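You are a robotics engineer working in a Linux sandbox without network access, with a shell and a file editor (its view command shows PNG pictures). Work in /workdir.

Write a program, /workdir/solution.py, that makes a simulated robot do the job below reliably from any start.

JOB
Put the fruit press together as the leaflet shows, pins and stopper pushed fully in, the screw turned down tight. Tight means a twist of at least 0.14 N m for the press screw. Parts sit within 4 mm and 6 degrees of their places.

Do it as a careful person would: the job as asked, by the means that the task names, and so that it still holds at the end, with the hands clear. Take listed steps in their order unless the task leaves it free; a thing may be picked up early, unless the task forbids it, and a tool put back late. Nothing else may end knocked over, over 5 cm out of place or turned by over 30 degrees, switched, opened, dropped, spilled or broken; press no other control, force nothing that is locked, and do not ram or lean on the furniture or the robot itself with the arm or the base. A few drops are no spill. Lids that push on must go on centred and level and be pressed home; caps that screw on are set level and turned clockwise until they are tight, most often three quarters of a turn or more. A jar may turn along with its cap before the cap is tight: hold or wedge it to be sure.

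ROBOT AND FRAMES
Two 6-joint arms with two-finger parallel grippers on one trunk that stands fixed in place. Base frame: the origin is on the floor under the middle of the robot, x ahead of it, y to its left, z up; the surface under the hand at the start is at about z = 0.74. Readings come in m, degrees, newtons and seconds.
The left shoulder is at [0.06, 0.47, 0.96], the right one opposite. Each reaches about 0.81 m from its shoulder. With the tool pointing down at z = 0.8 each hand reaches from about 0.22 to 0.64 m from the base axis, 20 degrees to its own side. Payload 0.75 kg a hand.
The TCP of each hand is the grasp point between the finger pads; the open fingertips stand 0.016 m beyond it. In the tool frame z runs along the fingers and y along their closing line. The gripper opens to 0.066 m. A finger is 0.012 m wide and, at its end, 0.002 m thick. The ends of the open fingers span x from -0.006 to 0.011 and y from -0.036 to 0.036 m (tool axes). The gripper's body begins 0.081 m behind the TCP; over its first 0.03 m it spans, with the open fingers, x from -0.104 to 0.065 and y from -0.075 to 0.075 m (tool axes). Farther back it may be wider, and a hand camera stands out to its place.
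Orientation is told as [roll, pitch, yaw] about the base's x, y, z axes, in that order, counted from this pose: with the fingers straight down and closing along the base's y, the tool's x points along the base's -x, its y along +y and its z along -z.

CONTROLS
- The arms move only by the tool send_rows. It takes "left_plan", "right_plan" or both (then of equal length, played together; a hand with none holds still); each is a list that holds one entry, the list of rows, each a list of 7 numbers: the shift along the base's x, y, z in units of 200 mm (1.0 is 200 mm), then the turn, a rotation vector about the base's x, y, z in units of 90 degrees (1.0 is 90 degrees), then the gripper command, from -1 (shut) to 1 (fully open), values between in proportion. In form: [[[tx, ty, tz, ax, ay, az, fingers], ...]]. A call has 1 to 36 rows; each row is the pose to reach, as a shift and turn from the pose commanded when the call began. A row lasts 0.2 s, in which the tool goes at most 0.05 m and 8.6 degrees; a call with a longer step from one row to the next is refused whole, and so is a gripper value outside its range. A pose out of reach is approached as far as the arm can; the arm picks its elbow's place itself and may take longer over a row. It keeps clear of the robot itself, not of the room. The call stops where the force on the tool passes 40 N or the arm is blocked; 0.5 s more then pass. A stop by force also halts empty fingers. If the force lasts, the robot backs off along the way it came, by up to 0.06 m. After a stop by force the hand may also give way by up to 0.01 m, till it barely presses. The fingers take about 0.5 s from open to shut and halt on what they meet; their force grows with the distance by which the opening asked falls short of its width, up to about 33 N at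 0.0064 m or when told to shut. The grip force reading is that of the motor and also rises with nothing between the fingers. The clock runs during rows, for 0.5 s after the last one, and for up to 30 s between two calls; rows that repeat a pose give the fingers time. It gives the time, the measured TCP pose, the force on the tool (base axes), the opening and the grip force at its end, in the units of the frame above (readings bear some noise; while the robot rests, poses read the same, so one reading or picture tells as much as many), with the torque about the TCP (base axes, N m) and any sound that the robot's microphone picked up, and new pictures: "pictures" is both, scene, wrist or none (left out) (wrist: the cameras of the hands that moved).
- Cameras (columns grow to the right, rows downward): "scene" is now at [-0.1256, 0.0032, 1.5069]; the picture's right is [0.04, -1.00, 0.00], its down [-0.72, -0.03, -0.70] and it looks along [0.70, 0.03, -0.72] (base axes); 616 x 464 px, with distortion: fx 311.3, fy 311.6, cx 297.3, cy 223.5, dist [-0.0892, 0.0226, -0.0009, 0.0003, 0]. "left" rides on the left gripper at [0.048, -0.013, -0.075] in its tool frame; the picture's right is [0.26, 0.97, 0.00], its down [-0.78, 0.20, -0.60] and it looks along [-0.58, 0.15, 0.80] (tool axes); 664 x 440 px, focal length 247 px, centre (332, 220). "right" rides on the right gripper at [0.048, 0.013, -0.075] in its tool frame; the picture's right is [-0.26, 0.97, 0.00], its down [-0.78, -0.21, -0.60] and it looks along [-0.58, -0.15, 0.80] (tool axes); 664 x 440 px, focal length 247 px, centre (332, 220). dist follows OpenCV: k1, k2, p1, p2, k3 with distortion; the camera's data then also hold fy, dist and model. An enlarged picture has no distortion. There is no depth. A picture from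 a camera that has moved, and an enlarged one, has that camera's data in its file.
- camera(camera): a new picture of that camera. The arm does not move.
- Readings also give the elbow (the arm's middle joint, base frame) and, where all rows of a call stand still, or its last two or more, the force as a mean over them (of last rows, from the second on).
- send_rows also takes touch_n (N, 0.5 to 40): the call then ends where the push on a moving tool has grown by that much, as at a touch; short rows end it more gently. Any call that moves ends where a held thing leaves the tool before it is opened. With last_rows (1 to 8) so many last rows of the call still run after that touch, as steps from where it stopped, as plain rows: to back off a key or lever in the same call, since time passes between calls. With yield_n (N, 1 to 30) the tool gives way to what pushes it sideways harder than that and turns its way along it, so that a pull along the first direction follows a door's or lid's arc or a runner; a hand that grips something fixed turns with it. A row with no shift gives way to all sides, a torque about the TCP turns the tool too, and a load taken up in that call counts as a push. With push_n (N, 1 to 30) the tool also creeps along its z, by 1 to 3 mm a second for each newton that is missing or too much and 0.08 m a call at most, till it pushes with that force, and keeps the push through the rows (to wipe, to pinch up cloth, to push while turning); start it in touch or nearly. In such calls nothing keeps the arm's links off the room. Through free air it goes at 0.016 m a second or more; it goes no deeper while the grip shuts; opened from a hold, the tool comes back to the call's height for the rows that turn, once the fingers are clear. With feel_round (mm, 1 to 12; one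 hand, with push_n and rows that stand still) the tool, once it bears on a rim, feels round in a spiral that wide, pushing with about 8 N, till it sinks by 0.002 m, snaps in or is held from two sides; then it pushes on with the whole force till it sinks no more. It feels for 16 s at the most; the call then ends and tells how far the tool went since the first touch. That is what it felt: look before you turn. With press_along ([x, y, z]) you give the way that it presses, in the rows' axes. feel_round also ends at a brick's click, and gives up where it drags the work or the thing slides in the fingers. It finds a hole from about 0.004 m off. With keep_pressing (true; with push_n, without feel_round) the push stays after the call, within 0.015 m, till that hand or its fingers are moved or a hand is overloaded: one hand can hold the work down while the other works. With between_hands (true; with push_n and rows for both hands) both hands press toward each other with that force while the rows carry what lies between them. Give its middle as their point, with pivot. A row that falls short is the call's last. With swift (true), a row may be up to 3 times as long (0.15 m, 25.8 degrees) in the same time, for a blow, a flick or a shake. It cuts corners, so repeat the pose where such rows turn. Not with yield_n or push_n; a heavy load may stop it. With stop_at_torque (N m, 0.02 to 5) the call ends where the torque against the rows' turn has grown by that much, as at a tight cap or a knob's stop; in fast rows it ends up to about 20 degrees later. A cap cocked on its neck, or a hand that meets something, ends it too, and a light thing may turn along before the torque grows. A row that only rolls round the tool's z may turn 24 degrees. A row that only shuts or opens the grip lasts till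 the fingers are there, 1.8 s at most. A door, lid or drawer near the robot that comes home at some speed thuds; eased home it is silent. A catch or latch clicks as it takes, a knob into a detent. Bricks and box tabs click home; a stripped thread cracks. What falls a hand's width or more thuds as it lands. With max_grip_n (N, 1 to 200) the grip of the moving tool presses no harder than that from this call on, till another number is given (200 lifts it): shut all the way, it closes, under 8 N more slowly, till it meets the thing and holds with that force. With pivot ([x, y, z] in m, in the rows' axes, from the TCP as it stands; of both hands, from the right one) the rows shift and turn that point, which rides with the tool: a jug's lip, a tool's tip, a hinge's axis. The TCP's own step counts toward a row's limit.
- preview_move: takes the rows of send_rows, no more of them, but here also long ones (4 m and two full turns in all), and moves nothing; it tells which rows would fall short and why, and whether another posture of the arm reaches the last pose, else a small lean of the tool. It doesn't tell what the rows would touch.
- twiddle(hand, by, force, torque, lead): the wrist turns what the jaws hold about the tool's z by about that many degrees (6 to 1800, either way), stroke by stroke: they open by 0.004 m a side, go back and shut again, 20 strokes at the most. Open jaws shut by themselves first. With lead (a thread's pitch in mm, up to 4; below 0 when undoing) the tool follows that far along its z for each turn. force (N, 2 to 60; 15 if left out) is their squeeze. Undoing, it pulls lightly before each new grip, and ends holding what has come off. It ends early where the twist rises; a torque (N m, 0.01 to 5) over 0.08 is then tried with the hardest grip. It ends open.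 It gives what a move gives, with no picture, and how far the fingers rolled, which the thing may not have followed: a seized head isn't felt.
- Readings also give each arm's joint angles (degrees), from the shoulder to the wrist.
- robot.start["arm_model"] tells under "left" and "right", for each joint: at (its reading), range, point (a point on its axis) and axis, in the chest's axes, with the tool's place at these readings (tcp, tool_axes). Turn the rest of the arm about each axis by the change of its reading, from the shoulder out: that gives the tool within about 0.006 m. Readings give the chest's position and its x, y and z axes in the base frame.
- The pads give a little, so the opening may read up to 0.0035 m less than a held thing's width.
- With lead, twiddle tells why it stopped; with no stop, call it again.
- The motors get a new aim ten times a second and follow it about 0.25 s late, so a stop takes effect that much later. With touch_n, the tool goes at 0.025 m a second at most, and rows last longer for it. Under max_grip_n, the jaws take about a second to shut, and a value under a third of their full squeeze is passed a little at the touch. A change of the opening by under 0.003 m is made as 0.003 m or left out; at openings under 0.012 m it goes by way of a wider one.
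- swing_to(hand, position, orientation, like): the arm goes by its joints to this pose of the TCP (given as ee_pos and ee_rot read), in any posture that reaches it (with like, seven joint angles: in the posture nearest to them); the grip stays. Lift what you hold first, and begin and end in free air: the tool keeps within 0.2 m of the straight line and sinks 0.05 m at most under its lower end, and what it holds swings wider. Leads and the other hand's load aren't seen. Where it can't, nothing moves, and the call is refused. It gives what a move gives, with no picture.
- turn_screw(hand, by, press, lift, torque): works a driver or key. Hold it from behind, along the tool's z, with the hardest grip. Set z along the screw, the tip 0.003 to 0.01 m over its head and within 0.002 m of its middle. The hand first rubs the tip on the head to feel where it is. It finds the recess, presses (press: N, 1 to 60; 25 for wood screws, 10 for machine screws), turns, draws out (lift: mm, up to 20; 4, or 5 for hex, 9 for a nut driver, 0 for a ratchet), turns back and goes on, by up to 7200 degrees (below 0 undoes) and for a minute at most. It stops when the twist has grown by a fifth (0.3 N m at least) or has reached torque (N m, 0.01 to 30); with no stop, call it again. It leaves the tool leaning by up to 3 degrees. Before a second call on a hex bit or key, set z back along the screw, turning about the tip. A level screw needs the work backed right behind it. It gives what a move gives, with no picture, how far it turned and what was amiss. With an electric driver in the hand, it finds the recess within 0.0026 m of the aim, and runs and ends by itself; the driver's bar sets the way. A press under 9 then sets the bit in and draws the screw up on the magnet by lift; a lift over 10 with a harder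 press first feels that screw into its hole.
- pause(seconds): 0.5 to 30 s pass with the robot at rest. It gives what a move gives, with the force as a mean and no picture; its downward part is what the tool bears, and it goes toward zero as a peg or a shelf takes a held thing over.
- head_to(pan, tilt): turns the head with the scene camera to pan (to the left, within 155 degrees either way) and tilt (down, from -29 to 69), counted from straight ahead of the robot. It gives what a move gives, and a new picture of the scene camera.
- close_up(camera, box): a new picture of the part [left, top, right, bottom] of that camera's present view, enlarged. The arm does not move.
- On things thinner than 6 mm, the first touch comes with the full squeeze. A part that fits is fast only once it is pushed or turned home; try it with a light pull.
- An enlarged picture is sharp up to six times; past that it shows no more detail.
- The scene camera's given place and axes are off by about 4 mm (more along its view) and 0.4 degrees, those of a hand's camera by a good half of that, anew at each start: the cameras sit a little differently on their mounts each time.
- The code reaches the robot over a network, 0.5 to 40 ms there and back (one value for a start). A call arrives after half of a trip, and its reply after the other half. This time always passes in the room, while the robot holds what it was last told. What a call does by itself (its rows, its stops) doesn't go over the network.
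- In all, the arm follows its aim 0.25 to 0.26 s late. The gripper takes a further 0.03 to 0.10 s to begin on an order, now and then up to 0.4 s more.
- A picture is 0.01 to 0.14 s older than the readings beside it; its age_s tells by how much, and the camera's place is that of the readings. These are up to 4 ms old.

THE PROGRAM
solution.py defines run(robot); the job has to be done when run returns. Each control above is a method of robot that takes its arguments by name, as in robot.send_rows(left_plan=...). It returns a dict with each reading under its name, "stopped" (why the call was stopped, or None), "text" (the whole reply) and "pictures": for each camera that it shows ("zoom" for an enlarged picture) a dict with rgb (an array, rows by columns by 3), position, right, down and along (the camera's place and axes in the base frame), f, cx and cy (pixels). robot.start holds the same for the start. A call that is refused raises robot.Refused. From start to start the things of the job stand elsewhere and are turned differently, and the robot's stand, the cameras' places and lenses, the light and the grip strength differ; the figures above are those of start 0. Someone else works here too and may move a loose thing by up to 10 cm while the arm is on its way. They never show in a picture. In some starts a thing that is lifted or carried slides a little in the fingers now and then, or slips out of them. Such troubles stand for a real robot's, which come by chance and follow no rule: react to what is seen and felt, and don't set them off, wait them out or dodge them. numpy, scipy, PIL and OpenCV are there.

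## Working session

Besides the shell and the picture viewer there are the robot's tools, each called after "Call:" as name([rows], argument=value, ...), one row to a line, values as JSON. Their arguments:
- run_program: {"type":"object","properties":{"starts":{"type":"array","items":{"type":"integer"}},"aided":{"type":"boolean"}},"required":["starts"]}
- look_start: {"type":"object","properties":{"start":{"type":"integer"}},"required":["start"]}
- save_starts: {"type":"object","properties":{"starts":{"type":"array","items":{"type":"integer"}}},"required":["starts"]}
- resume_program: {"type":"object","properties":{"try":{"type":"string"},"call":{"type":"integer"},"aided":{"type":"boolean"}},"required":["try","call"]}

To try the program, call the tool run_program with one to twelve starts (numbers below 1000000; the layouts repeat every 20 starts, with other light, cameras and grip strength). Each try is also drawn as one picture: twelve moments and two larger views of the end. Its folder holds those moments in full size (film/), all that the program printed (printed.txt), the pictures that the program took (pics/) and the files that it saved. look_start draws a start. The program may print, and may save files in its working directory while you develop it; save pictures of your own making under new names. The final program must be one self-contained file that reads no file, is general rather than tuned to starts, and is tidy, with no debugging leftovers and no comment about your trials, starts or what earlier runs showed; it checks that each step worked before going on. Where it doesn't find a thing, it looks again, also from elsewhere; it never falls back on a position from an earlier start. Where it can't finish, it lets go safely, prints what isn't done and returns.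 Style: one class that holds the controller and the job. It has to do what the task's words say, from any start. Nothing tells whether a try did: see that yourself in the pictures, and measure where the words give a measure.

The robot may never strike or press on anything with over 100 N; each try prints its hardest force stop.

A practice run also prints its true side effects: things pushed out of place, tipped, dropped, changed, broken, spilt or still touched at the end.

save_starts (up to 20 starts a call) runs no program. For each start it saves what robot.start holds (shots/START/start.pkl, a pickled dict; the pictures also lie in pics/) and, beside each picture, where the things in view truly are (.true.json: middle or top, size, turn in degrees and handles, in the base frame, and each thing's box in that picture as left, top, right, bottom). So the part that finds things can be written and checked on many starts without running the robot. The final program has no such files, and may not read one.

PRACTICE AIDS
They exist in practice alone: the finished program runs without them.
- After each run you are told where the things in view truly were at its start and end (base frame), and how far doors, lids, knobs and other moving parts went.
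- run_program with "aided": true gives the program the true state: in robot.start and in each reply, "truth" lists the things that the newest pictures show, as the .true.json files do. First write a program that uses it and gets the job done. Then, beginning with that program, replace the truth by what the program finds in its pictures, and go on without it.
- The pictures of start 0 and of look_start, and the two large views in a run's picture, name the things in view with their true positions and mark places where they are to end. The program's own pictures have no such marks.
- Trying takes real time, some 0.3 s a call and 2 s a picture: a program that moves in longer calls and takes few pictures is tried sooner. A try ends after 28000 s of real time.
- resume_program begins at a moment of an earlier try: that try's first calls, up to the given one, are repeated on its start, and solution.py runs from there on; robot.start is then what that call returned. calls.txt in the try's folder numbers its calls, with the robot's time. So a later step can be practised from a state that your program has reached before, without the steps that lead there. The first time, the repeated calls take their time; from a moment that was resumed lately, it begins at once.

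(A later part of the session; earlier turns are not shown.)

```bash
cd /workdir && cat src/d_motion.py
```

```text
    # ------------------------------------------------------------ where the hands truly are

    def error_terms(self, hand, joints):
        """The twists that make up the way from the tool's reading to its true pose; the last six are local."""
        arm = links(hand, joints)
        per_joint = jacobian(arm)
        return np.c_[2 * per_joint, 0.6 * per_joint * joint_play(arm)[0], spread(1.2, 0.8, arm.tool[:3, :3]),
                     spread(1.5, 0.4), spread(1.0, 0.2)]

    def note(self, reply):
        """Bring the model of the robot up to these readings."""
        for hand, arm in self.arms.items():
            axes = Rotation.from_euler('xyz', reply[f'{hand}_ee_rot'], degrees=True).as_matrix() @ FINGERS_DOWN
            read = pose_of(reply[f'{hand}_ee_pos'], axes)
            joints = np.delete(reply[f'{hand}_joint angles'], 2) * JOINT_SIGNS[hand]
            per_joint = jacobian(links(hand, joints)) * np.repeat([1 / MM, 300], 3)[:, None]
            miss = twist_between(links(hand, joints).tool, read) * np.repeat([1 / MM, 300], 3)
            joints = joints + np.linalg.solve(per_joint.T @ per_joint + 4 * np.eye(6), per_joint.T @ miss)
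            if arm.joints is not None:
                fade = np.r_[np.ones(24), np.full(6, np.exp(-abs(joints - arm.joints).max() / 20))]
                arm.error, arm.doubt = fade * arm.error, np.outer(fade, fade) * arm.doubt + np.diag(1 - fade ** 2)
            arm.read, arm.joints, arm.width = read, joints, reply[f'{hand}_gripper_width']
            arm.force = np.array(reply[f'{hand}_ft_force'])
            self.put(hand, twisted(read, self.error_terms(hand, joints) @ arm.error))
            frames = links(hand, joints)
            self.pose[f'{hand} upper arm'], self.pose[f'{hand} forearm'] = frames.upper, frames.fore
            for finger in (1, -1):
                self.pose[f'{hand} finger {finger}'] = self.pose[hand] @ at(y=finger * arm.width / 2 / MM)
        return reply

    def hand_spread(self, hand):
        """The twists by which the hand's true pose is uncertain."""
        arm = self.arms[hand]
        terms, floor = self.error_terms(hand, arm.joints), spread(1.2, 0.3)
        return np.linalg.cholesky(1.5 * terms @ arm.doubt @ terms.T + floor @ floor.T)

    def learn(self, hand, result):
        """Take the pose that a fit has found for the hand into the model of its error."""
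        arm = self.arms[hand]
        terms = self.error_terms(hand, arm.joints)
        arm.doubt[24:, 24:] += 0.5 * np.eye(6)
        gain = arm.doubt @ terms.T @ np.linalg.inv(terms @ arm.doubt @ terms.T + result.doubt[hand])
        arm.error = arm.error + gain @ (twist_between(arm.read, self.pose[hand]) - terms @ arm.error)
        arm.doubt = arm.doubt - gain @ terms @ arm.doubt
        left = twist_between(arm.read, self.pose[hand]) - terms @ arm.error
        arm.error[24:] += np.linalg.solve(terms[:, 24:], left)

    def locate_hand(self, hand, views, free=()):
        """Fit a hand, and the free bodies, to these views, and learn from it if it matches them."""
        result = self.fit(views, {hand: self.hand_spread(hand), **dict(free)})
        if result.overall > 0.45:
            self.learn(hand, result)
        return result

    def joints_for(self, hand, pose):
        """The joint readings at which the tool truly has this pose; None if it is out of reach."""
        joints = solve_arm(hand, pose)
        if joints is None:
            joints = solve_arm(hand, shifted(pose, 0.015 * unit(SHOULDER[hand] - pose[:3, 3]) + 0.015 * UP))
        for _ in range(2):
            if joints is not None:
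                joints = solve_arm(hand, twisted(pose, -self.error_terms(hand, joints) @ self.arms[hand].error))
        return joints

    # ------------------------------------------------------------ keeping clear

    def obstacles(self, hand, ignore=()):
        own = self.family(hand) + [f'{hand} upper arm', f'{hand} forearm', *ignore]
        return self.solids([name for name in self.shape if name not in own])

    def hull(self, hand, width, loaded=False):
        """Points on the hand at this opening, and on its load, in the tool frame."""
        points = [self.shape[hand].skin]
        points += [self.shape[f'{hand} finger {finger}'].skin + (0, finger * width / 2, 0) for finger in (1, -1)]
        if loaded and self.arms[hand].holds:
            points += [carry(inverse(self.pose[hand]) @ self.pose[name], self.shape[name].skin)
                       for name in self.family(self.arms[hand].holds)]
        return np.concatenate(points)

    def room(self, points, obstacles, enough=0.03):
        """The least distance of these points from the obstacles and the table."""
        frames, sizes = obstacles
        extent = np.einsum('mij,mj->mi', abs(frames[:, :3, :3]), sizes[:, :3]) + enough
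        low, high = frames[:, :3, 3] - extent, frames[:, :3, 3] + extent
        near = ((low < points.max(axis=0)) & (high > points.min(axis=0))).all(axis=1)
        least = min(enough, points[:, 2].min() - TABLE)
        close = ((points[:, None] > low[near]) & (points[:, None] < high[near])).all(axis=2)
        if close.any():
            near[near] = close.any(axis=0)
            least = min(least, distances(points[close.any(axis=1)], frames[near], sizes[near]).min())
        return least

    def arm_room(self, hand, joints, hull, obstacles):
        arm = links(hand, joints)
        tool = twisted(arm.tool, self.error_terms(hand, joints) @ self.arms[hand].error)
        forearm = np.linspace(arm.pivots[2], arm.pivots[3], 12)
        return min(self.room(carry(tool, hull), obstacles), self.room(forearm, obstacles, 0.07) - 0.04)

    def route(self, hand, goal):
        """Joint angles along a free way from where the arm is to the goal, with as wide a berth as can be had."""
        arm, obstacles = self.arms[hand], self.obstacles(hand)
        hull = self.hull(hand, arm.width, loaded=True)
        ends = [(links(hand, joints).tool, self.arm_room(hand, joints, hull, obstacles))
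                for joints in (arm.joints, goal)]
        known = {}

        def length(start, end):
            return abs((end - start) * (2, 2, 1.5, 1, 1, 0.6)).max()

        def berth(start, end):
            """The least room along a stretch; near the ends of the way, less than elsewhere will do."""
            key = start.tobytes() + end.tobytes()
            if key not in known:
                known[key] = 0.03
                for joints in np.linspace(start, end, int(length(start, end) / 2.5) + 2):
                    tool, room = links(hand, joints).tool, self.arm_room(hand, joints, hull, obstacles)
                    due = min(least - 0.002 + 0.15 * gap(pose, tool)[0] * MM for pose, least in ends)
                    if room < due:
                        known[key] = min(known[key], room * max(1, 0.012 / max(due, 0.002)))
                    if known[key] < 0.005:
                        break
            return known[key]

        def above(joints):
            tool, stops = links(hand, joints).tool, [joints]
            for height in (0.04, 0.09, 0.15, 0.25):
                inward = unit(SHOULDER[hand] - tool[:3, 3])
                higher = [solve_arm(hand, shifted(tool, height * UP + back * inward)) for back in (0, 0.03, 0.07)]
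                stops += [stop for stop in higher if stop is not None and stop[2] > 29 and stop[4] > 12 and length(joints, stop) < 90][:1]
                stops.append(joints + (0, -90 * height, 0, 0, 0, 0))
            return stops

        def anywhere(joints):
            stop = joints + self.random.normal(0, 1, 6) * (12, 12, 14, 10, 15, 10) + (0, -14, 4, 0, 0, 0)
            return np.clip(stop, (-90, -60, 29, -165, 15, -165), (90, 62, 140, 165, 118, 165))

        ways = [[arm.joints, first, last, goal] for first in above(arm.joints) for last in above(goal)]
        ways.sort(key=lambda way: sum(map(length, way, way[1:])))
        ways += [[arm.joints, anywhere(arm.joints), anywhere(goal), goal] for _ in range(150)]
        for wanted, count in ((0.022, 81), (0.012, None), (0.005, None)):
            for way in ways[:count]:
                if all(berth(way[k], way[k + 1]) >= wanted for k in (0, 2, 1)):
                    return [stop for before, stop in zip(way, way[1:]) if stop is not before]
        raise RuntimeError(f'the {hand} arm has no free way')

    # ------------------------------------------------------------ moving

    def holding_joints(self, hand):
        """The aim of the motors at which the arm stays where it is."""
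        joints = self.arms[hand].joints
        return np.clip(joints - self.play(hand, joints)[0], *JOINT_RANGE)

    def ran(self, hand, reply, aim):
        """Take in the reply to a move toward this aim. Tells whether it ran to its end."""
        arm = self.arms[hand]
        self.note(reply)
        arm.aim, arm.post = aim, None
        if not reply['stopped'] and 'short by' not in reply['text']:
            return True
        arm.aim, arm.adrift = links(hand, self.holding_joints(hand)).tool, True
        if arm.holds and 'left the tool' in (reply['stopped'] or ''):
            name, arm.holds = arm.holds, None
            self.parent[name] = None
            self.lost.add(name)
            self.strayed.add(name)
            raise RuntimeError(f'the {name} has slipped out of the fingers')
        return False

    def swing(self, hand, joints):
        """Give the motors these joint angles outright. Only after this is their aim known exactly."""
        pose = links(hand, joints).tool
        angles = Rotation.from_matrix(pose[:3, :3] @ FINGERS_DOWN).as_euler('xyz', degrees=True)
        reply = self.robot.swing_to(hand=hand, position=pose[:3, 3].tolist(), orientation=angles.tolist(),
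                                    like=np.insert(joints * JOINT_SIGNS[hand], 2, 0).tolist())
        self.arms[hand].adrift = not self.ran(hand, reply, pose)

    def send(self, hand, aims):
        """Give the motors these joint angles, one a row. Tells whether all rows ran."""
        arm, poses = self.arms[hand], []
        for joints in aims:
            pose = links(hand, np.clip(joints, *JOINT_RANGE)).tool
            start = poses[-1] if poses else arm.aim
            count = int(max(np.divide(gap(start, pose), (140, 24)))) + 1
            poses += [twisted(start, twist_between(start, pose) * (k + 1) / count) for k in range(count)]
        while poses:
            count = next((k for k, pose in enumerate(poses[:36]) if gap(arm.aim, pose)[1] > 160), 36)
            batch, poses = poses[:count], poses[count:]
            twists = [twist_between(arm.aim, pose) / np.repeat([0.2, np.pi / 2], 3) for pose in batch]
            rows = [[*twist.tolist(), 2 * arm.grip / OPEN - 1] for twist in twists]
            if not self.ran(hand, self.robot.send_rows(**{f'{hand}_plan': [rows]}, swift=True), batch[-1]):
                return False
        return True

    def play(self, hand, joints):
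        """How far each joint comes to rest beyond its aim, and how far friction holds it back."""
        arm = self.arms[hand]
        sag, friction = joint_play(links(hand, joints), WEIGHTS.get(kind_of(arm.holds or ''), 0.0))
        return sag + arm.trim, friction

    def follow(self, hand, path, push=None):
        """Lead the joints along a path, leaning the aims against sag and friction, and then let them rest.

        A push, in newtons, builds up at the tool in the first steps. Without one the way is taken to be free.
        Tells whether the arm got through.
        """
        arm = self.arms[hand]
        aims = []
        for k, (before, joints) in enumerate(zip([arm.joints] + path, path)):
            frames = links(hand, joints)
            sag, friction = self.play(hand, joints)
            give = joint_give(frames, STILL if push is None else push * min(1, (k + 1) / min(3, len(path))), frames.tool[:3, 3])
            way = np.clip((joints - before + 0.05 * give) / 0.02, -1, 1)
            aims.append(joints - sag + give + friction * way)
        whole = self.send(hand, aims + aims[-1:] * 2 + [joints - sag])
        if whole and push is None and len(path) > 2:
            miss = max(np.divide(gap(frames.tool, arm.read), (10, 3)))
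            if miss > 1:
                arm.adrift, whole = True, miss < 2
            elif not arm.adrift:
                arm.trim = arm.trim + 0.1 * np.clip(arm.joints - joints, -0.6, 0.6)
        return whole

    def path_to(self, hand, pose, pace):
        """Joint angles, a row apart, along a free way to a pose."""
        path, start, goal = [], self.arms[hand].joints, self.joints_for(hand, pose)
        if goal is None:
            raise RuntimeError(f'the {hand} hand cannot reach its goal')
        for joints in self.route(hand, goal):
            count = int(abs((joints - start) / (3.2, 3, 3.5, 7, 6.5, 10)).max() / pace) + 3
            share = (1 - np.cos(np.linspace(0, np.pi, count + 1)[1:])) / 4 + np.linspace(0, 0.5, count + 1)[1:]
            path += list(start + share[:, None] * (joints - start))
            start = joints
        return path

    def travel(self, hand, pose):
        """Go to a pose by a free way. The joints' friction alone can stop a quick move; it then goes on slowly."""
        for pace in (1, 0.5, 0.3):
            if self.arms[hand].adrift:
                with suppress(self.robot.Refused):
                    self.swing(hand, self.holding_joints(hand))
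            if self.follow(hand, self.path_to(hand, pose, pace)):
                return
        raise RuntimeError(f'the {hand} arm was stopped on its way')

    def trace(self, hand, poses, push=None):
        """Lead the tool through poses that lie close together, as near to each as the arm gets."""
        path = [self.arms[hand].joints]
        for pose in poses:
            inward = unit(SHOULDER[hand] - pose[:3, 3])
            options = (self.joints_for(hand, shifted(pose, back * inward)) for back in np.arange(0, 0.03, 0.001))
            path.append(next((joints for joints in options if joints is not None and joints[2] > min(21, path[-1][2])
                              and abs(joints - path[-1]).max() < 30), path[-1]))
        if not self.follow(hand, path[1:], push) and push is None:
            raise RuntimeError(f'the {hand} arm was stopped on its way')

    def glide(self, hand, pose, pace=0.008, push=None):
        """Move the tool in a straight line, by steps of at most the pace."""
        start = self.pose[hand]
        count = int(max(np.divide(gap(start, pose), (pace / MM, 3)))) + 1
        self.trace(hand, [twisted(start, twist_between(start, pose) * (k + 1) / count) for k in range(count)], push)

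    def settle(self, hand, name, goal, axis, slack, tries=8):
        """Bring the hand, or what it holds, to a goal: within the slack across the axis, and loosely along it.

        Every joint that moves stops a little off its mark, so as few are moved as will do.
        """
        arm = self.arms[hand]
        weights = np.diag(np.repeat([1 / slack, 1 / np.radians(1.0)], 3))
        weights[:3, :3] += np.outer(axis, axis) * (1 / 0.002 - 1 / slack)
        for _ in range(tries):
            miss = weights @ twist_between(self.pose[name], goal)
            if np.linalg.norm(miss) < 1:
                return True
            if max(np.divide(gap(self.pose[name], goal), (10, 5))) > 1:
                break
            frames = links(hand, arm.joints)
            effect = weights @ jacobian(frames, self.pose[name][:3, 3])
            scatter = 0.04 + 0.6 * MM * np.linalg.norm(np.linalg.pinv(jacobian(frames), 0.02)[:, :3], axis=1)
            options = []
            for chosen in list(product((0, 1), repeat=6))[1:]:
                part = effect * chosen
                step = np.linalg.solve(part.T @ part + 0.03 * np.eye(6), part.T @ miss)
                left = ((miss - part @ step) ** 2).sum() + 0.3 * ((part * scatter) ** 2).sum()
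                options.append((left + 0.03 * step @ step, step))
            self.follow(hand, [arm.joints + min(options, key=lambda option: option[0])[1]])
        return False

    def set_fingers(self, hand, width):
        arm = self.arms[hand]
        arm.grip = float(np.clip(width, 0, OPEN))
        self.ran(hand, self.robot.send_rows(**{f'{hand}_plan': [[[0] * 6 + [2 * arm.grip / OPEN - 1]] * 3]}), arm.aim)

    def park_pose(self, hand):
        """Where a hand is out of the way and has the table in view."""
        return pose_of([0.24, 0.56 * SIDE[hand], 1.12], tool_axes(-60 * SIDE[hand], 3))

    def is_parked(self, hand):
        return max(np.divide(gap(self.pose[hand], self.park_pose(hand)), (40, 15))) < 1

    def park(self, hand):
        if not self.is_parked(hand):
            self.travel(hand, self.park_pose(hand))

    def clear_view(self):
        for hand in SIDE:
            self.park(hand)

    def wake(self, hand):
        """Raise the arm and take it out of the scene camera's way."""
        rise = max(0.0, 1.13 - self.arms[hand].read[2, 3]) / 0.2
        self.note(self.robot.send_rows(**{f'{hand}_plan': [[[0, 0, rise * k / 6, 0, 0, 0, 1] for k in range(1, 7)]]}))
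        self.swing(hand, solve_arm(hand, self.park_pose(hand)))
```

```bash
cd /workdir && cat src/e_survey.py
```

```text
    # ------------------------------------------------------------ finding things

    def bounds(self, *names):
        return np.concatenate([carry(self.pose[name], self.shape[name].skin) for name in names])

    def aim_head(self, pan, tilt):
        picture = self.note(self.robot.head_to(pan=pan, tilt=tilt))['pictures']['scene']
        left, _, right = np.linalg.svd(np.array([picture['right'], picture['down'], picture['along']]).T)
        self.add('scene camera', None, pose_of(picture['position'], left @ right))

    def look_about(self, middle):
        """A view of the table round a point from the scene camera."""
        return self.look('scene', middle + np.array([(x, y, z) for x, z in ((-0.27, 0), (0.2, 0.16))
                                                     for y in (-0.26, 0.26)]))

    def watch(self, name, points=None):
        """Close views of a thing, or of these points, from the scene camera and from the hands that are parked."""
        points = self.bounds(name) if points is None else points
        views = [self.look('scene', points)]
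        for hand, arm in self.arms.items():
            if not self.is_parked(hand):
                continue
            if arm.post is not None:
                self.put(hand, arm.post)
            elif self.fit([self.look(hand)], {hand: 1.5 * self.hand_spread(hand)}, self.others(name)).overall < 0.45:
                continue
            views.append(self.look(hand, points))
            r = self.fit(views[-1:], {hand: spread(0.3, 0.08)}, self.others(name))
            self.say('    watch', hand, '%.2f/%d' % (r.overall, r.shown))
            arm.post = self.pose[hand]
        return views

    def look_down(self, middle):
        """A view round a point from the camera of a hand, with as little as can be in the way."""
        obstacles, options = self.solids(self.things()), []
        targets = middle + 0.015 * np.array([(1, 0, 1), (-1, 0, 1), (0, 1, 1), (0, -1, 1)])
        for hand in SIDE:
            hull, mount = self.hull(hand, OPEN), inverse(self.pose[hand]) @ self.pose[f'{hand} camera']
            options.append(Record(cost=99 + np.linalg.norm(middle - SHOULDER[hand]), hand=hand, pose=self.park_pose(hand)))
            for swing, back, (height, tilt) in product((0, 40, -40), (0, 0.05, 0.1, 0.15, 0.25),
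                                                       ((0.2, 45), (0.2, 65), (0.28, 45), (0.36, 55))):
                heading = bearing(middle - SHOULDER[hand]) + swing
                pose = pose_of(middle + turn('z', heading) @ (-back, 0, height), tool_axes(heading, tilt, 180))
                cost = self.strain(hand, pose, hull, obstacles) + 8 * np.hypot(back, height) + abs(swing) / 200
                if cost < np.inf:
                    cost += 5 * hidden(targets, (pose @ mount)[:3, 3], *obstacles).mean()
                options.append(Record(cost=cost, hand=hand, pose=pose))
        best = cheapest(options)
        self.park(OTHER[best.hand])
        self.arms[best.hand].grip = OPEN
        self.travel(best.hand, best.pose)
        view = self.look(best.hand)
        self.locate_hand(best.hand, [view])
        return view

    def survey(self, attempt):
        """Find all things on the table with the scene camera, turned a little differently at each attempt."""
        self.aim_head(2 + 7 * wrapped(attempt, 3), 42 + attempt % 4)
        roots = ('base', 'rack', 'stand', 'block', 'cradle', 'plunger', 'cap', 'wide hoop', 'narrow hoop')
        for name in roots:
            self.add(name, SHAPES[name], at())
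        for name, (holder, pose) in HOLDERS.items():
            self.add(name, SHAPES[kind_of(name)], pose, holder)
        self.add('leaflet', SHAPES['leaflet'], at(), 'rack')
        views = [self.look_about(middle) for middle in BANDS]
        for name in roots:
            stances = [at()] if name in GRASPS else FACING
            matches = [match for view, middle in zip(views, BANDS)
                       for match in self.search(name, [view], middle, (0.22, 0.19), stances, 4)]
            merit, pose = max(matches, key=lambda match: match[0], default=(0, shifted(at(), BANDS[1])))
            self.say('survey', name, merit, pose[:3, 3])
            if merit < 0.2 and name not in GRASPS:
                raise RuntimeError(f'the {name} is not seen')
            self.put(name, pose)
        views = [self.look('scene', self.bounds(*self.visible(name))) for name in roots]
        for _ in range(2):
            free = {name: spread((3, 3, 0), (0, 0, 2)) for name in roots}
            self.fit(views, {'scene camera': spread(4, 0.4), **free}, hunt=False)

    def calibrate(self, hand):
        """Find how the hand's camera sits from its fingers, and the arm's error from views of the base."""
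        camera, fingers = f'{hand} camera', [f'{hand} finger {finger}' for finger in (1, -1)]
        base = self.pose['base'][:3, 3]
        heading = bearing(base - SHOULDER[hand])
        for k, (swing, tilt, roll) in enumerate(((0, 45, 0), (35, 50, 0), (-30, 30, 180), (10, 60, 0))):
            axes = tool_axes(heading + SIDE[hand] * swing, tilt, roll)
            place = base + 0.3 * UP - (0.1, 0.1, 0.16, 0.1)[k] * unit([*(base - SHOULDER[hand])[:2], 0])
            self.travel(hand, pose_of(place, axes))
            if k < 3:
                self.set_fingers(hand, (OPEN, 0.036, OPEN)[k])
            view = self.look(hand)
            if k < 3:
                mount = spread((1.5, 1.5, 3) if k == 0 else (0.7, 0.7, 1.5), 0.1, self.pose[camera][:3, :3])
                self.fit([view], {camera: mount}, fingers)
            self.fit([view], {hand: self.hand_spread(hand)})
            self.locate_hand(hand, [view])

    def comb(self, name, middle, reach, stances, closely):
        """The best matches for a lost thing round a point, from the cameras at rest and, if closely, a hand above."""
        self.put(name, at())
        self.clear_view()
        views = [self.look_down(middle)] if closely else []
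        corners = np.array(list(product((-1, 1), (-1, 1), (0, 0.4)))) * (reach + np.ptp(self.shape[name].skin, axis=0).max() / 2)
        views += self.watch(name, middle + corners)
        return self.search(name, views, middle, reach, stances, 12, 0.15)[:3]

    def leads(self, name, known):
        """Poses at which a lost thing may be: tipped or dropped from where it was, round about, or anywhere."""
        drops = np.arange(0, np.clip(carry(known, self.shape[name].skin)[:, 2].min() - TABLE, 0.001, 0.13), 0.006)
        guesses = [shifted(known, -drop * UP) for drop in drops]
        guesses += [known @ at(yaw=yaw) @ at(pitch=tip) @ at(yaw=-yaw) for yaw in (0, 90, 180, 270) for tip in (9, 18)]
        views = self.watch(name, np.concatenate([carry(pose, self.shape[name].skin) for pose in guesses]))
        if self.review([self.unexplained(view, name) for view in views], name, guesses, 1).overall > 0.45:
            yield self.pose[name]
        near = np.r_[np.clip(known[:2, 3], (0.3, -0.6), (0.7, 0.6)), TABLE]
        steady, propped = STEADY.get(kind_of(name), FACING), PROPPED.get(kind_of(name), [])
        for middles, reach, stances, closely in (([near], 0.06, steady + propped, False), ([near], 0.19, steady, False),
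                                                 ([near], 0.19, propped, False), (BANDS, 0.19, steady, False),
                                                 ([near], 0.12, steady + propped, True), (BANDS, 0.19, steady, True)):
            matches = [match for middle in middles for match in self.comb(name, middle, reach, stances, closely)]
            for merit, pose in sorted(matches, key=lambda match: -match[0])[:3]:
                self.say('match', name, merit, pose[:3, 3], pose[:3, 2])
                if merit > 0.35:
                    yield pose

    def recognise(self, name, pose):
        """Look closely at a pose from several sides. Tells whether all views that should show the thing there do so."""
        points = carry(pose, self.shape[name].skin)
        self.put(name, at())
        hand = self.look_down(points.mean(axis=0)).camera
        views = [self.unexplained(view, name) for view in (self.look(hand, points), *self.watch(name, points))]
        result = self.review(views, name, twins(kind_of(name), pose), 1)
        each = [self.match([view], name) for view in views]
        self.say('recognise', name, result.overall, result.met, *['%.2f/%d' % (one.overall, one.shown) for one in each], self.pose[name][:3, 3], self.pose[name][:3, 2])
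        return result.overall > 0.5 and result.met > 25 and all(one.overall > 0.35 or one.shown < 20 for one in each)

    def find(self, name):
        """Find a thing that is not where it was."""
        known, refuted = self.pose[name], []
        self.clear_view()
        self.parent[name] = None
        self.strayed.add(name)
        try:
            for pose in self.leads(name, known):
                if all(max(np.divide(gap(pose, other), (5, 10))) > 1 for other in refuted):
                    if self.recognise(name, pose):
                        known = self.pose[name]
                        return
                    refuted.append(pose)
            raise RuntimeError(f'the {name} is not found')
        finally:
            self.put(name, known)

    def take_stock(self):
        """See that every thing is where it is known to be, and find those that are not."""
        self.clear_view()
        glance = self.fit([self.look_about(middle) for middle in BANDS], {'scene camera': spread(0.1, 0.01)}, hunt=False)
        self.say('glance', *['%s %.2f/%d' % (n, glance.share[n], glance.amount[n]) for n in glance.share if glance.share[n] < 0.6])
        for name in sorted(self.things(), key=lambda name: name in self.lost):
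            if name in self.lost & self.strayed:
                self.find(name)
            elif name in self.lost or glance.share[name] < 0.5 and glance.amount[name] > 10:
                self.clear_view()
                views = self.watch(name)
                result = self.review(views, name, postures(kind_of(name), self.pose[name]))
                self.say('stock', name, result.overall, result.shown)
                if result.overall < 0.5 and (result.shown > 30 or name in self.lost):
                    self.lost.add(name)
                    self.find(name)
            self.lost.discard(name)
        gone = [name for name, place in self.done.items() if max(self.shortfall(name, place)[:2]) > 10]
        if gone:
            self.done = {name: place for name, place in self.done.items() if name not in gone}
            raise RuntimeError(f'the {gone[0]} has left its place')
```

```bash
cd /workdir && cat src/f_handling.py
```

```text
    # ------------------------------------------------------------ choosing grasps

    def strain(self, hand, pose, hull, obstacles):
        """How awkward a pose of the hand is: zero with room and reach to spare, infinite with none."""
        joints = self.joints_for(hand, pose)
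        if joints is None or joints[2] < 26:
            return np.inf
        room = self.arm_room(hand, joints, hull, obstacles)
        spare = np.array([(66 - joints[1]) / 7, (joints[2] - 22) / 32, (joints[4] - 6) / 16,
                          (168 - abs(joints[3:]).max()) / 20, (room + 0.0005) / 0.006])
        return np.maximum(1 / spare - 1, 0).sum() if spare.min() > 0 else np.inf

    def leaned(self, hand, pose, degrees):
        """The tool turned about its point so that the wrist comes nearer to the shoulder."""
        axis = unit(np.cross(pose[:3, 2], pose[:3, 3] - SHOULDER[hand]))
        return twisted(pose, np.r_[0, 0, 0, np.radians(degrees) * axis])

    def way_to_take(self, hand, name, grasp, obstacles):
        """The least awkward pose for this grasp on the part where it is. Poses are in the part's frame."""
        hull, options = self.hull(hand, grasp.opening), []
        for yaw in TURNS[kind_of(name)]:
            meant = at(yaw=yaw) @ grasp.pose
            for lean in (0, 3, 6):
                tool = self.leaned(hand, self.pose[name] @ meant, lean)
                options.append(Record(cost=self.strain(hand, tool, hull, obstacles) + lean / 6, hand=hand, grasp=grasp,
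                                      meant=meant, tool=inverse(self.pose[name]) @ tool))
                if options[-1].cost < 0.5 + lean / 6:
                    break
        return cheapest(options)

    def ways_to_take(self, name, hands=SIDE, ignore=()):
        """The grasps that can be had on a part, the least awkward first; one that was tried before counts as worse."""
        obstacles = self.solids([thing for thing in self.things() if thing not in ignore])
        choice, ways = GRASPS[kind_of(name)] + RESCUES.get(kind_of(name), []) * (name in self.strayed), []
        for hand, (index, grasp) in product(hands, enumerate(choice)):
            way = self.way_to_take(hand, name, grasp, obstacles)
            way.key = name, hand, index
            way.cost += grasp.bother + self.tried[way.key]
            if way.cost < np.inf:
                ways.append(way)
        return sorted(ways, key=lambda way: way.cost)

    def way_to_leave(self, hand, name, tool, width, place, ignore=()):
        """The least awkward turn of the part in its place, and depth for letting go, with the tool so on the part."""
        obstacles = self.solids([thing for thing in self.things()
                                 if thing not in (name, *ignore) and kind_of(thing) != place.snug])
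        hull, options, best = self.hull(hand, width + 0.004), [], Record(cost=np.inf)
        for yaw in place.turns or TURNS[kind_of(name)]:
            mouth = shifted(place.pose @ at(yaw=yaw), -place.depth * place.axis)
            before = self.strain(hand, shifted(mouth, -(place.lead + 0.015) * place.axis) @ tool, hull, obstacles) / 2
            for depth in np.unique(np.minimum(place.least + np.array([0, 3, 6, 12]) * MM, place.most)):
                cost = before + (place.most - depth) / 0.02
                if cost < np.inf:
                    cost += self.strain(hand, shifted(mouth, depth * place.axis) @ tool, hull, obstacles)
                options.append(Record(cost=cost, mouth=mouth, depth=depth))
        for option in sorted(options, key=lambda option: option.cost):
            if option.cost < best.cost:
                room = min(self.room(carry(shifted(option.mouth, depth * place.axis) @ tool, hull), obstacles)
                           for depth in np.arange(-place.lead - 0.025, option.depth, 0.008))
                option.cost += max(0.004 / (room + 0.001) - 1, 0) if room > -0.001 else np.inf
                best = cheapest([best, option])
        return best

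    def way_to_unload(self, hand, place):
        """The way to leave the held part in a place, as it sits in the fingers now."""
        arm = self.arms[hand]
        return self.way_to_leave(hand, arm.holds, inverse(self.pose[arm.holds]) @ self.pose[hand], arm.width, place)

    def plan(self, name, place, ways=None, ignore=()):
        """Of the ways to take a part, the one that is least awkward for bringing it to a place."""
        best = Record(cost=np.inf)
        for way in self.ways_to_take(name) if ways is None else ways:
            if way.cost < best.cost:
                tool = inverse(squared(way.meant, way.tool)) @ way.tool
                leave = self.way_to_leave(way.hand, name, tool, way.grasp.width, place, ignore)
                best = cheapest([best, Record(**vars(way) | {'cost': way.cost + leave.cost})])
        return best

    def way_out(self, hand, pose, width):
        """A shift that takes the open fingers clear of what lies between them."""
        hull, obstacles, options = self.hull(hand, width), self.obstacles(hand), []
        for angle in range(-90, 91, 15):
            shift = -0.04 * pose[:3, :3] @ turn('y', angle)[:, 2]
            if shift[2] > -0.003:
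                costs = [self.strain(hand, shifted(pose, share * shift), hull, obstacles) for share in (0.2, 0.5, 1)]
                options.append((np.minimum(costs, 50).sum() + abs(angle) / 200 - 10 * shift[2], shift))
        return min(options, key=lambda option: option[0])[1]

    # ------------------------------------------------------------ taking and placing

    def sight(self, hand, name, body=None, doubt=None, around=(), slides=()):
        """Look at a part with the hand's and the scene's camera, and fit the hand and the body that bears the part.

        The body may be well off its known pose, or have slid down by so much; only level edges can vouch for that.
        Tells whether the part was seen.
        """
        body, doubt = (name, self.looseness(name)) if body is None else (body, doubt)
        points = np.concatenate([self.bounds(name), *around])
        views = [self.look(hand), *(self.watch(name, points) if around or name in self.strayed else [self.look('scene', points)])]
        result = self.fit(views, {hand: self.hand_spread(hand), body: doubt})
        first = pose = self.pose[body]
        best = self.match(views, body)
        for slide, scale in ((0, 1), (0, 4), *product(slides, [2])):
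            self.put(body, shifted(first, -slide * UP))
            trial = self.fit(views, {body: scale * doubt}, self.visible(body))
            vouched = abs(self.pose[body] - pose)[2, 3] < 0.0025 or trial.level_evidence > best.level_evidence + 4
            if vouched and trial.evidence > best.evidence + 1.5 + 0.04 * trial.shown:
                best, pose = trial, self.pose[body]
        self.put(body, pose)
        if pose is not first:
            result = self.fit(views, {hand: self.hand_spread(hand), body: doubt}, hunt=False)
        if result.overall > 0.45:
            self.learn(hand, result)
        self.last_sight = result
        return result.share[name] > 0.45

    def slack(self, hand, scale):
        """The twists by which the held part may be off its known pose in the fingers."""
        self.pose[f'{hand} grip'] = self.pose[hand]
        return spread(scale * np.array([1, 0.4, 1]), scale * np.array([1, 1.5, 0.7]), self.pose[hand][:3, :3])

    def sight_load(self, hand, scale=1.0, around=()):
        """Find how the held part sits in the fingers; it may have slid or swung there."""
        name = self.arms[hand].holds
        if not self.grips(hand):
            raise RuntimeError(f'the {name} has slipped out of the fingers')
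        if not self.sight(hand, name, f'{hand} grip', self.slack(hand, scale), around, (0.004, 0.008, 0.012, 0.017)):
            held, pads = self.pose[name], self.pose[hand] @ at(z=8)
            guesses = [shifted(pads @ at(pitch=swing) @ inverse(pads) @ held, -slide * UP)
                       for swing in range(-70, 71, 7) for slide in (0, 0.007)]
            self.strayed.add(name)
            views = [self.look(hand), *self.watch(name, np.concatenate([carry(pose, self.shape[name].skin) for pose in guesses]))]
            if self.review(views, name, guesses).overall < 0.5:
                self.put(name, held)
                raise RuntimeError(f'the {name} is not seen in the fingers')

    def grips(self, hand):
        """Whether the fingers still stand as far apart as on the part that they took."""
        arm = self.arms[hand]
        return arm.holds is not None and arm.width > max(arm.held_width - 0.006, 0.001)

    def grip(self, name, plan):
        """Shut the fingers on a part; where that fails, they open and draw back."""
        if plan.cost == np.inf:
            raise RuntimeError(f'no grasp serves for the {name}')
        hand, grasp, arm = plan.hand, plan.grasp, self.arms[plan.hand]
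        self.park(OTHER[hand])
        shift = self.way_out(hand, self.pose[name] @ plan.tool, grasp.opening)
        arm.grip = grasp.opening
        self.travel(hand, shifted(self.pose[name] @ plan.tool, shift))
        if not self.sight(hand, name):
            self.lost.add(name)
            raise RuntimeError(f'the {name} is not where it was')
        self.tried[plan.key] += 1
        tool = self.pose[name] @ plan.tool
        self.glide(hand, tool, push=STILL if name in self.strayed else None)
        self.settle(hand, hand, tool, tool[:3, 2], 0.0015, 3)
        if gap(self.pose[hand], tool)[0] > 4 and name in self.strayed:
            self.set_fingers(hand, max(grasp.width + 0.005, 0.0125))
            self.glide(hand, tool, 0.003, STILL)
        if gap(self.pose[hand], tool)[0] < 6:
            self.set_fingers(hand, 0)
            if max(grasp.width - 0.006, 0.001) < arm.width < grasp.width + 0.003:
                self.hold(hand, name, self.pose[name] @ plan.meant)
                return
        self.set_fingers(hand, grasp.opening)
        self.glide(hand, shifted(self.pose[hand], shift), push=STILL)
        self.lost.add(name)
        raise RuntimeError(f'the fingers have missed the {name}')

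    def take(self, name, plan):
        self.grip(name, plan)
        if not self.lift(plan.hand):
            self.let_go(plan.hand)
            self.lost.add(name)
            raise RuntimeError(f'the {name} has not come along')
        self.sight_load(plan.hand, 2)

    def hold(self, hand, name, meant):
        """Let a part ride on the hand, squared up between the fingers as the grasp was meant."""
        arm = self.arms[hand]
        self.put(name, squared(meant, self.pose[hand]) @ self.pose[name])
        self.parent[name], arm.holds, arm.held_width, arm.way_back = f'{hand} grip', name, arm.width, UP
        self.strayed.discard(name)

    def rub(self, hand, pose, axis, radius, force):
        """Lead the held part once round a small circle about a pose, rocking it and pushing it along the axis."""
        across = np.linalg.svd(axis[None])[2][1:]
        angles = np.linspace(0, 2.4 * np.pi, int(10 + 3 * radius / MM))
        twists = [radius * np.r_[(np.cos(angle), np.sin(angle)) @ across, 6 * np.sin(2.3 * angle) * axis] for angle in angles]
        self.trace(hand, [self.tool_for(hand, twisted(pose, twist)) for twist in twists + [np.zeros(6)]], force * axis)

    def slide(self, hand, origin, axis, goal, force=0):
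        """Lead the held part along a line, to so far from its origin; where it binds, rub it and push harder.

        Returns how far it has got.
        """
        name, stalls, patience = self.arms[hand].holds, 0, 5
        reached = (self.pose[name] - origin)[:3, 3] @ axis
        while reached < goal - 0.0016 and patience and self.grips(hand):
            step = min(goal - reached, 0.004 if stalls else np.clip(reached, 0.009, 0.02))
            pose, push = shifted(origin, (reached + step) * axis), force + (0, 1, 2.5, 4, 6)[stalls]
            if stalls < 2:
                self.glide(hand, self.tool_for(hand, pose), 0.004, push * axis)
            else:
                self.rub(hand, pose, axis, 0.0015, push)
            before, reached = reached, (self.pose[name] - origin)[:3, 3] @ axis
            stalls = stalls + 1 if reached - before < step / 2 else 0
            patience -= bool(stalls)
            self.say('slid', stalls, twist_between(origin, self.pose[name]))
        return reached

    def lift(self, hand, way=UP):
        """Draw the held part out of what it stands in. Tells whether it came."""
        name = self.arms[hand].holds
        points, obstacles = self.bounds(name), self.obstacles(hand)
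        length = next((length for length in np.arange(0.025, 0.11, 0.005)
                       if self.room(points + length * way, obstacles) > 0.012), 0.03)
        return self.slide(hand, self.pose[name], way, length, 1.5 * way[2]) > length - 0.012 and self.grips(hand)

    def let_go(self, hand):
        """Open the fingers as far as there is room for them, and draw back. In a narrow place they open gently."""
        arm = self.arms[hand]
        obstacles = self.obstacles(hand, [arm.holds])
        widths = np.clip(arm.width + np.array([24, 18, 13, 9, 6, 3.5]) * MM, 0.0125, OPEN)
        opening = next((width for width in widths
                        if self.room(carry(self.pose[hand], self.hull(hand, width)), obstacles) > 0.004), widths[-1])
        if arm.holds:
            self.parent[arm.holds], arm.holds = None, None
        if opening < arm.width + 0.005:
            self.set_fingers(hand, opening - 0.0035)
        self.set_fingers(hand, opening)
        self.glide(hand, shifted(self.pose[hand], self.way_out(hand, self.pose[hand], opening)), 0.006, STILL)

    def tool_for(self, hand, pose):
        """The pose of the tool that brings its load to this pose."""
        return pose @ inverse(self.pose[self.arms[hand].holds]) @ self.pose[hand]

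    def find_mouth(self, hand, mouth, axis, entered, radii):
        """Press the held part against the mouth of its place, then rub it round. Tells whether it went in so far."""
        def depth():
            return (self.pose[self.arms[hand].holds] - mouth)[:3, 3] @ axis

        for force in (0, 1):
            if depth() < entered:
                self.glide(hand, self.tool_for(hand, shifted(mouth, (entered + 0.001) * axis)), 0.003, force * axis)
                self.say('pressed', twist_between(mouth, self.pose[self.arms[hand].holds]))
        for radius in radii:
            if depth() < entered and self.grips(hand):
                self.rub(hand, shifted(mouth, min(depth() + 0.0025, entered + 0.001) * axis), axis, radius * MM, 2)
                self.say('rubbed', twist_between(mouth, self.pose[self.arms[hand].holds]))
        return depth() >= entered

    def advance(self, hand, place, leave, around):
        """Slide the held part on for as long as it is seen to go straight. Tells whether it may be let go."""
        name, depth = self.arms[hand].holds, -np.inf
        while True:
            if self.slide(hand, leave.mouth, place.axis, leave.depth) > leave.depth + 0.0015 < place.depth - 0.0015:
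                self.glide(hand, self.tool_for(hand, shifted(leave.mouth, (leave.depth + 0.0005) * place.axis)), 0.002, STILL)
            self.sight_load(hand, 0.7, around)
            self.say('in', leave.depth * 1000, twist_between(leave.mouth, self.pose[name]))
            before, depth = depth, (self.pose[name] - leave.mouth)[:3, 3] @ place.axis
            aside, lean = gap(shifted(leave.mouth, depth * place.axis), self.pose[name])
            if aside > (3 + place.lead / 0.02 if depth < 0.015 else 6) or lean > 3.5 or depth < before + 0.005:
                return False
            if depth > min(leave.depth - 0.0025, place.least + 0.002):
                return True

    def insert(self, hand, place, leave):
        """Lead the held part into its place, far enough for letting go. Returns the pose that it should sink to."""
        arm, axis = self.arms[hand], place.axis
        name = arm.holds
        around, entered = [carry(leave.mouth, self.shape[name].skin)], min(0.003, leave.depth - 0.0015)
        self.travel(hand, self.tool_for(hand, shifted(leave.mouth, (-place.lead - 0.025) * axis)))
        arm.way_back = -axis
        self.sight_load(hand, 1, around)
        for attempt in range(place.tries):
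            if attempt:
                self.slide(hand, leave.mouth, -axis, 0.009 - entered, 1)
            self.glide(hand, self.tool_for(hand, shifted(leave.mouth, (entered - 0.007) * axis)), push=STILL if attempt else None)
            self.sight_load(hand, 0.5, around)
            ok = self.settle(hand, name, shifted(leave.mouth, (entered - 0.006) * axis), axis, place.play, 3)
            self.say('settled', ok, twist_between(leave.mouth, self.pose[name]))
            radii = (1.2, 2.4, 3.6)[:attempt + 2]
            if self.find_mouth(hand, leave.mouth, axis, entered, radii) and self.advance(hand, place, leave, around):
                return shifted(leave.mouth, place.depth * axis)
        raise RuntimeError(f'the {name} does not go in')

    def homed(self, name, place):
        """The pose in its place that is nearest to how a part is turned now."""
        pose = self.pose[name]
        return twisted(pose, np.r_[(place.pose - pose)[:3, 3], np.cross(pose[:3, 2], place.pose[:3, 2])])

    def push_home(self, hand, place):
        """Push the held part along its axis, harder as long as it is not seen to be fully in."""
        name = self.arms[hand].holds
        for force in (5, 8, 11):
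            goal = shifted(self.homed(name, place), 0.0005 * place.axis - 0.0007 * UP)
            self.glide(hand, self.tool_for(hand, goal), 0.001, force * place.axis)
            self.sight(hand, name, f'{hand} grip', self.slack(hand, 1), [self.bounds(name)])
            self.say('pushed', force, twist_between(self.homed(name, place), self.pose[name]))
            if (place.pose - self.pose[name])[:3, 3] @ place.axis < 0.001:
                break

    def set_down(self, hand, pose):
        """Put the held part on the table."""
        arm = self.arms[hand]
        name = arm.holds
        self.travel(hand, self.tool_for(hand, shifted(pose, 0.025 * UP)))
        if name not in self.lost:
            self.sight_load(hand)
        self.glide(hand, self.tool_for(hand, shifted(pose, 0.004 * UP)), push=STILL)
        self.glide(hand, self.tool_for(hand, pose), 0.002, -1.5 * UP)
        self.set_fingers(hand, max(arm.width + 0.006, 0.0125))
        self.let_go(hand)
        self.strayed.add(name)

    def leave(self, hand, place):
        """Leave the held part in a place."""
        name, way = self.arms[hand].holds, self.way_to_unload(hand, place)
        self.say('leave', way.cost)
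        if way.cost == np.inf:
            raise RuntimeError(f'the {name} cannot be put in its place as it is held')
        if place.depth == 0:
            self.set_down(hand, way.mouth)
            return
        home = self.insert(hand, place, way)
        if place.axis @ UP > -0.5:
            self.push_home(hand, place)
        self.let_go(hand)
        self.put(name, home)
        self.strayed.discard(name)
        place.pose = home

    def fingertip(self, point, axes):
        """The pose of the tool that has its shut fingertips at a point."""
        return pose_of(point, axes) @ at(*-FINGERTIP)

    def way_to_poke(self, name, goal, points, way, snug):
        """The least awkward hand and tool poses for pushing a part at a point, the given way, to a goal."""
        around = self.solids([thing for thing in self.things() if thing != name and kind_of(thing) != snug])
        now, then = ((pose @ self.shape[name].frames, self.shape[name].sizes) for pose in (self.pose[name], goal))
        options = []
        choice = product(points, SIDE, range(-60, 61, 20), range(15, 76, 10), (0, 180))
        for index, (point, hand, swing, tilt, roll) in enumerate(choice):
            tool = self.fingertip(point, tool_axes(bearing(point - SHOULDER[hand]) + swing, tilt, roll))
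            if self.joints_for(hand, tool) is not None:
                hull = self.hull(hand, 0)
                back = next((length for length in np.arange(0.004, 0.04, 0.002)
                             if self.room(carry(tool, hull) - length * way, now) > 0.0035), np.inf)
                if back < np.inf:
                    ahead = next((length for length in np.arange(-back, 0.04, 0.0005)
                                  if self.room(carry(tool, hull) + length * way, then) < 0), 0.04)
                    start, end = shifted(tool, -back * way), shifted(tool, ahead * way)
                    cost = sum(self.strain(hand, pose, hull, around) for pose in (start, end, shifted(start, 0.025 * UP)))
                    cost += back / 0.004 + 0.3 * (roll == 180) + 5 * (ahead == 0.04) + 2 * self.tried[name, index]
                    cost += (point[2] - min(other[2] for other in points)) / 0.004
                    options.append(Record(cost=cost, hand=hand, index=index, start=start, end=end))
        return cheapest(options)

    def poke(self, name, goal, points, way, force=0, snug=''):
        """Push a part at a point with the shut fingertips, the given way, to a goal. Returns the hand that did it."""
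        plan = self.way_to_poke(name, goal, points, way, snug)
        self.say('poke', name, plan.cost, *((plan.hand, plan.start[:3, 2], gap(plan.start, plan.end)[0]) if plan.cost < np.inf else ()))
        if plan.cost == np.inf:
            raise RuntimeError(f'no finger gets to the {name}')
        hand = plan.hand
        self.tried[name, plan.index] += 1
        self.park(OTHER[hand])
        self.arms[hand].grip = 0
        self.travel(hand, shifted(plan.start, 0.025 * UP))
        self.sight(hand, name)
        self.glide(hand, plan.start, 0.006)
        self.settle(hand, hand, plan.start, way, 0.0015, 2)
        self.glide(hand, plan.end, 0.002, force * way)
        self.say('poked', twist_between(plan.end, self.pose[hand]))
        self.glide(hand, shifted(self.pose[hand], -0.007 * way), 0.004, STILL)
        self.glide(hand, shifted(self.pose[hand], 0.03 * UP))
        self.put(name, goal)
        return hand
```

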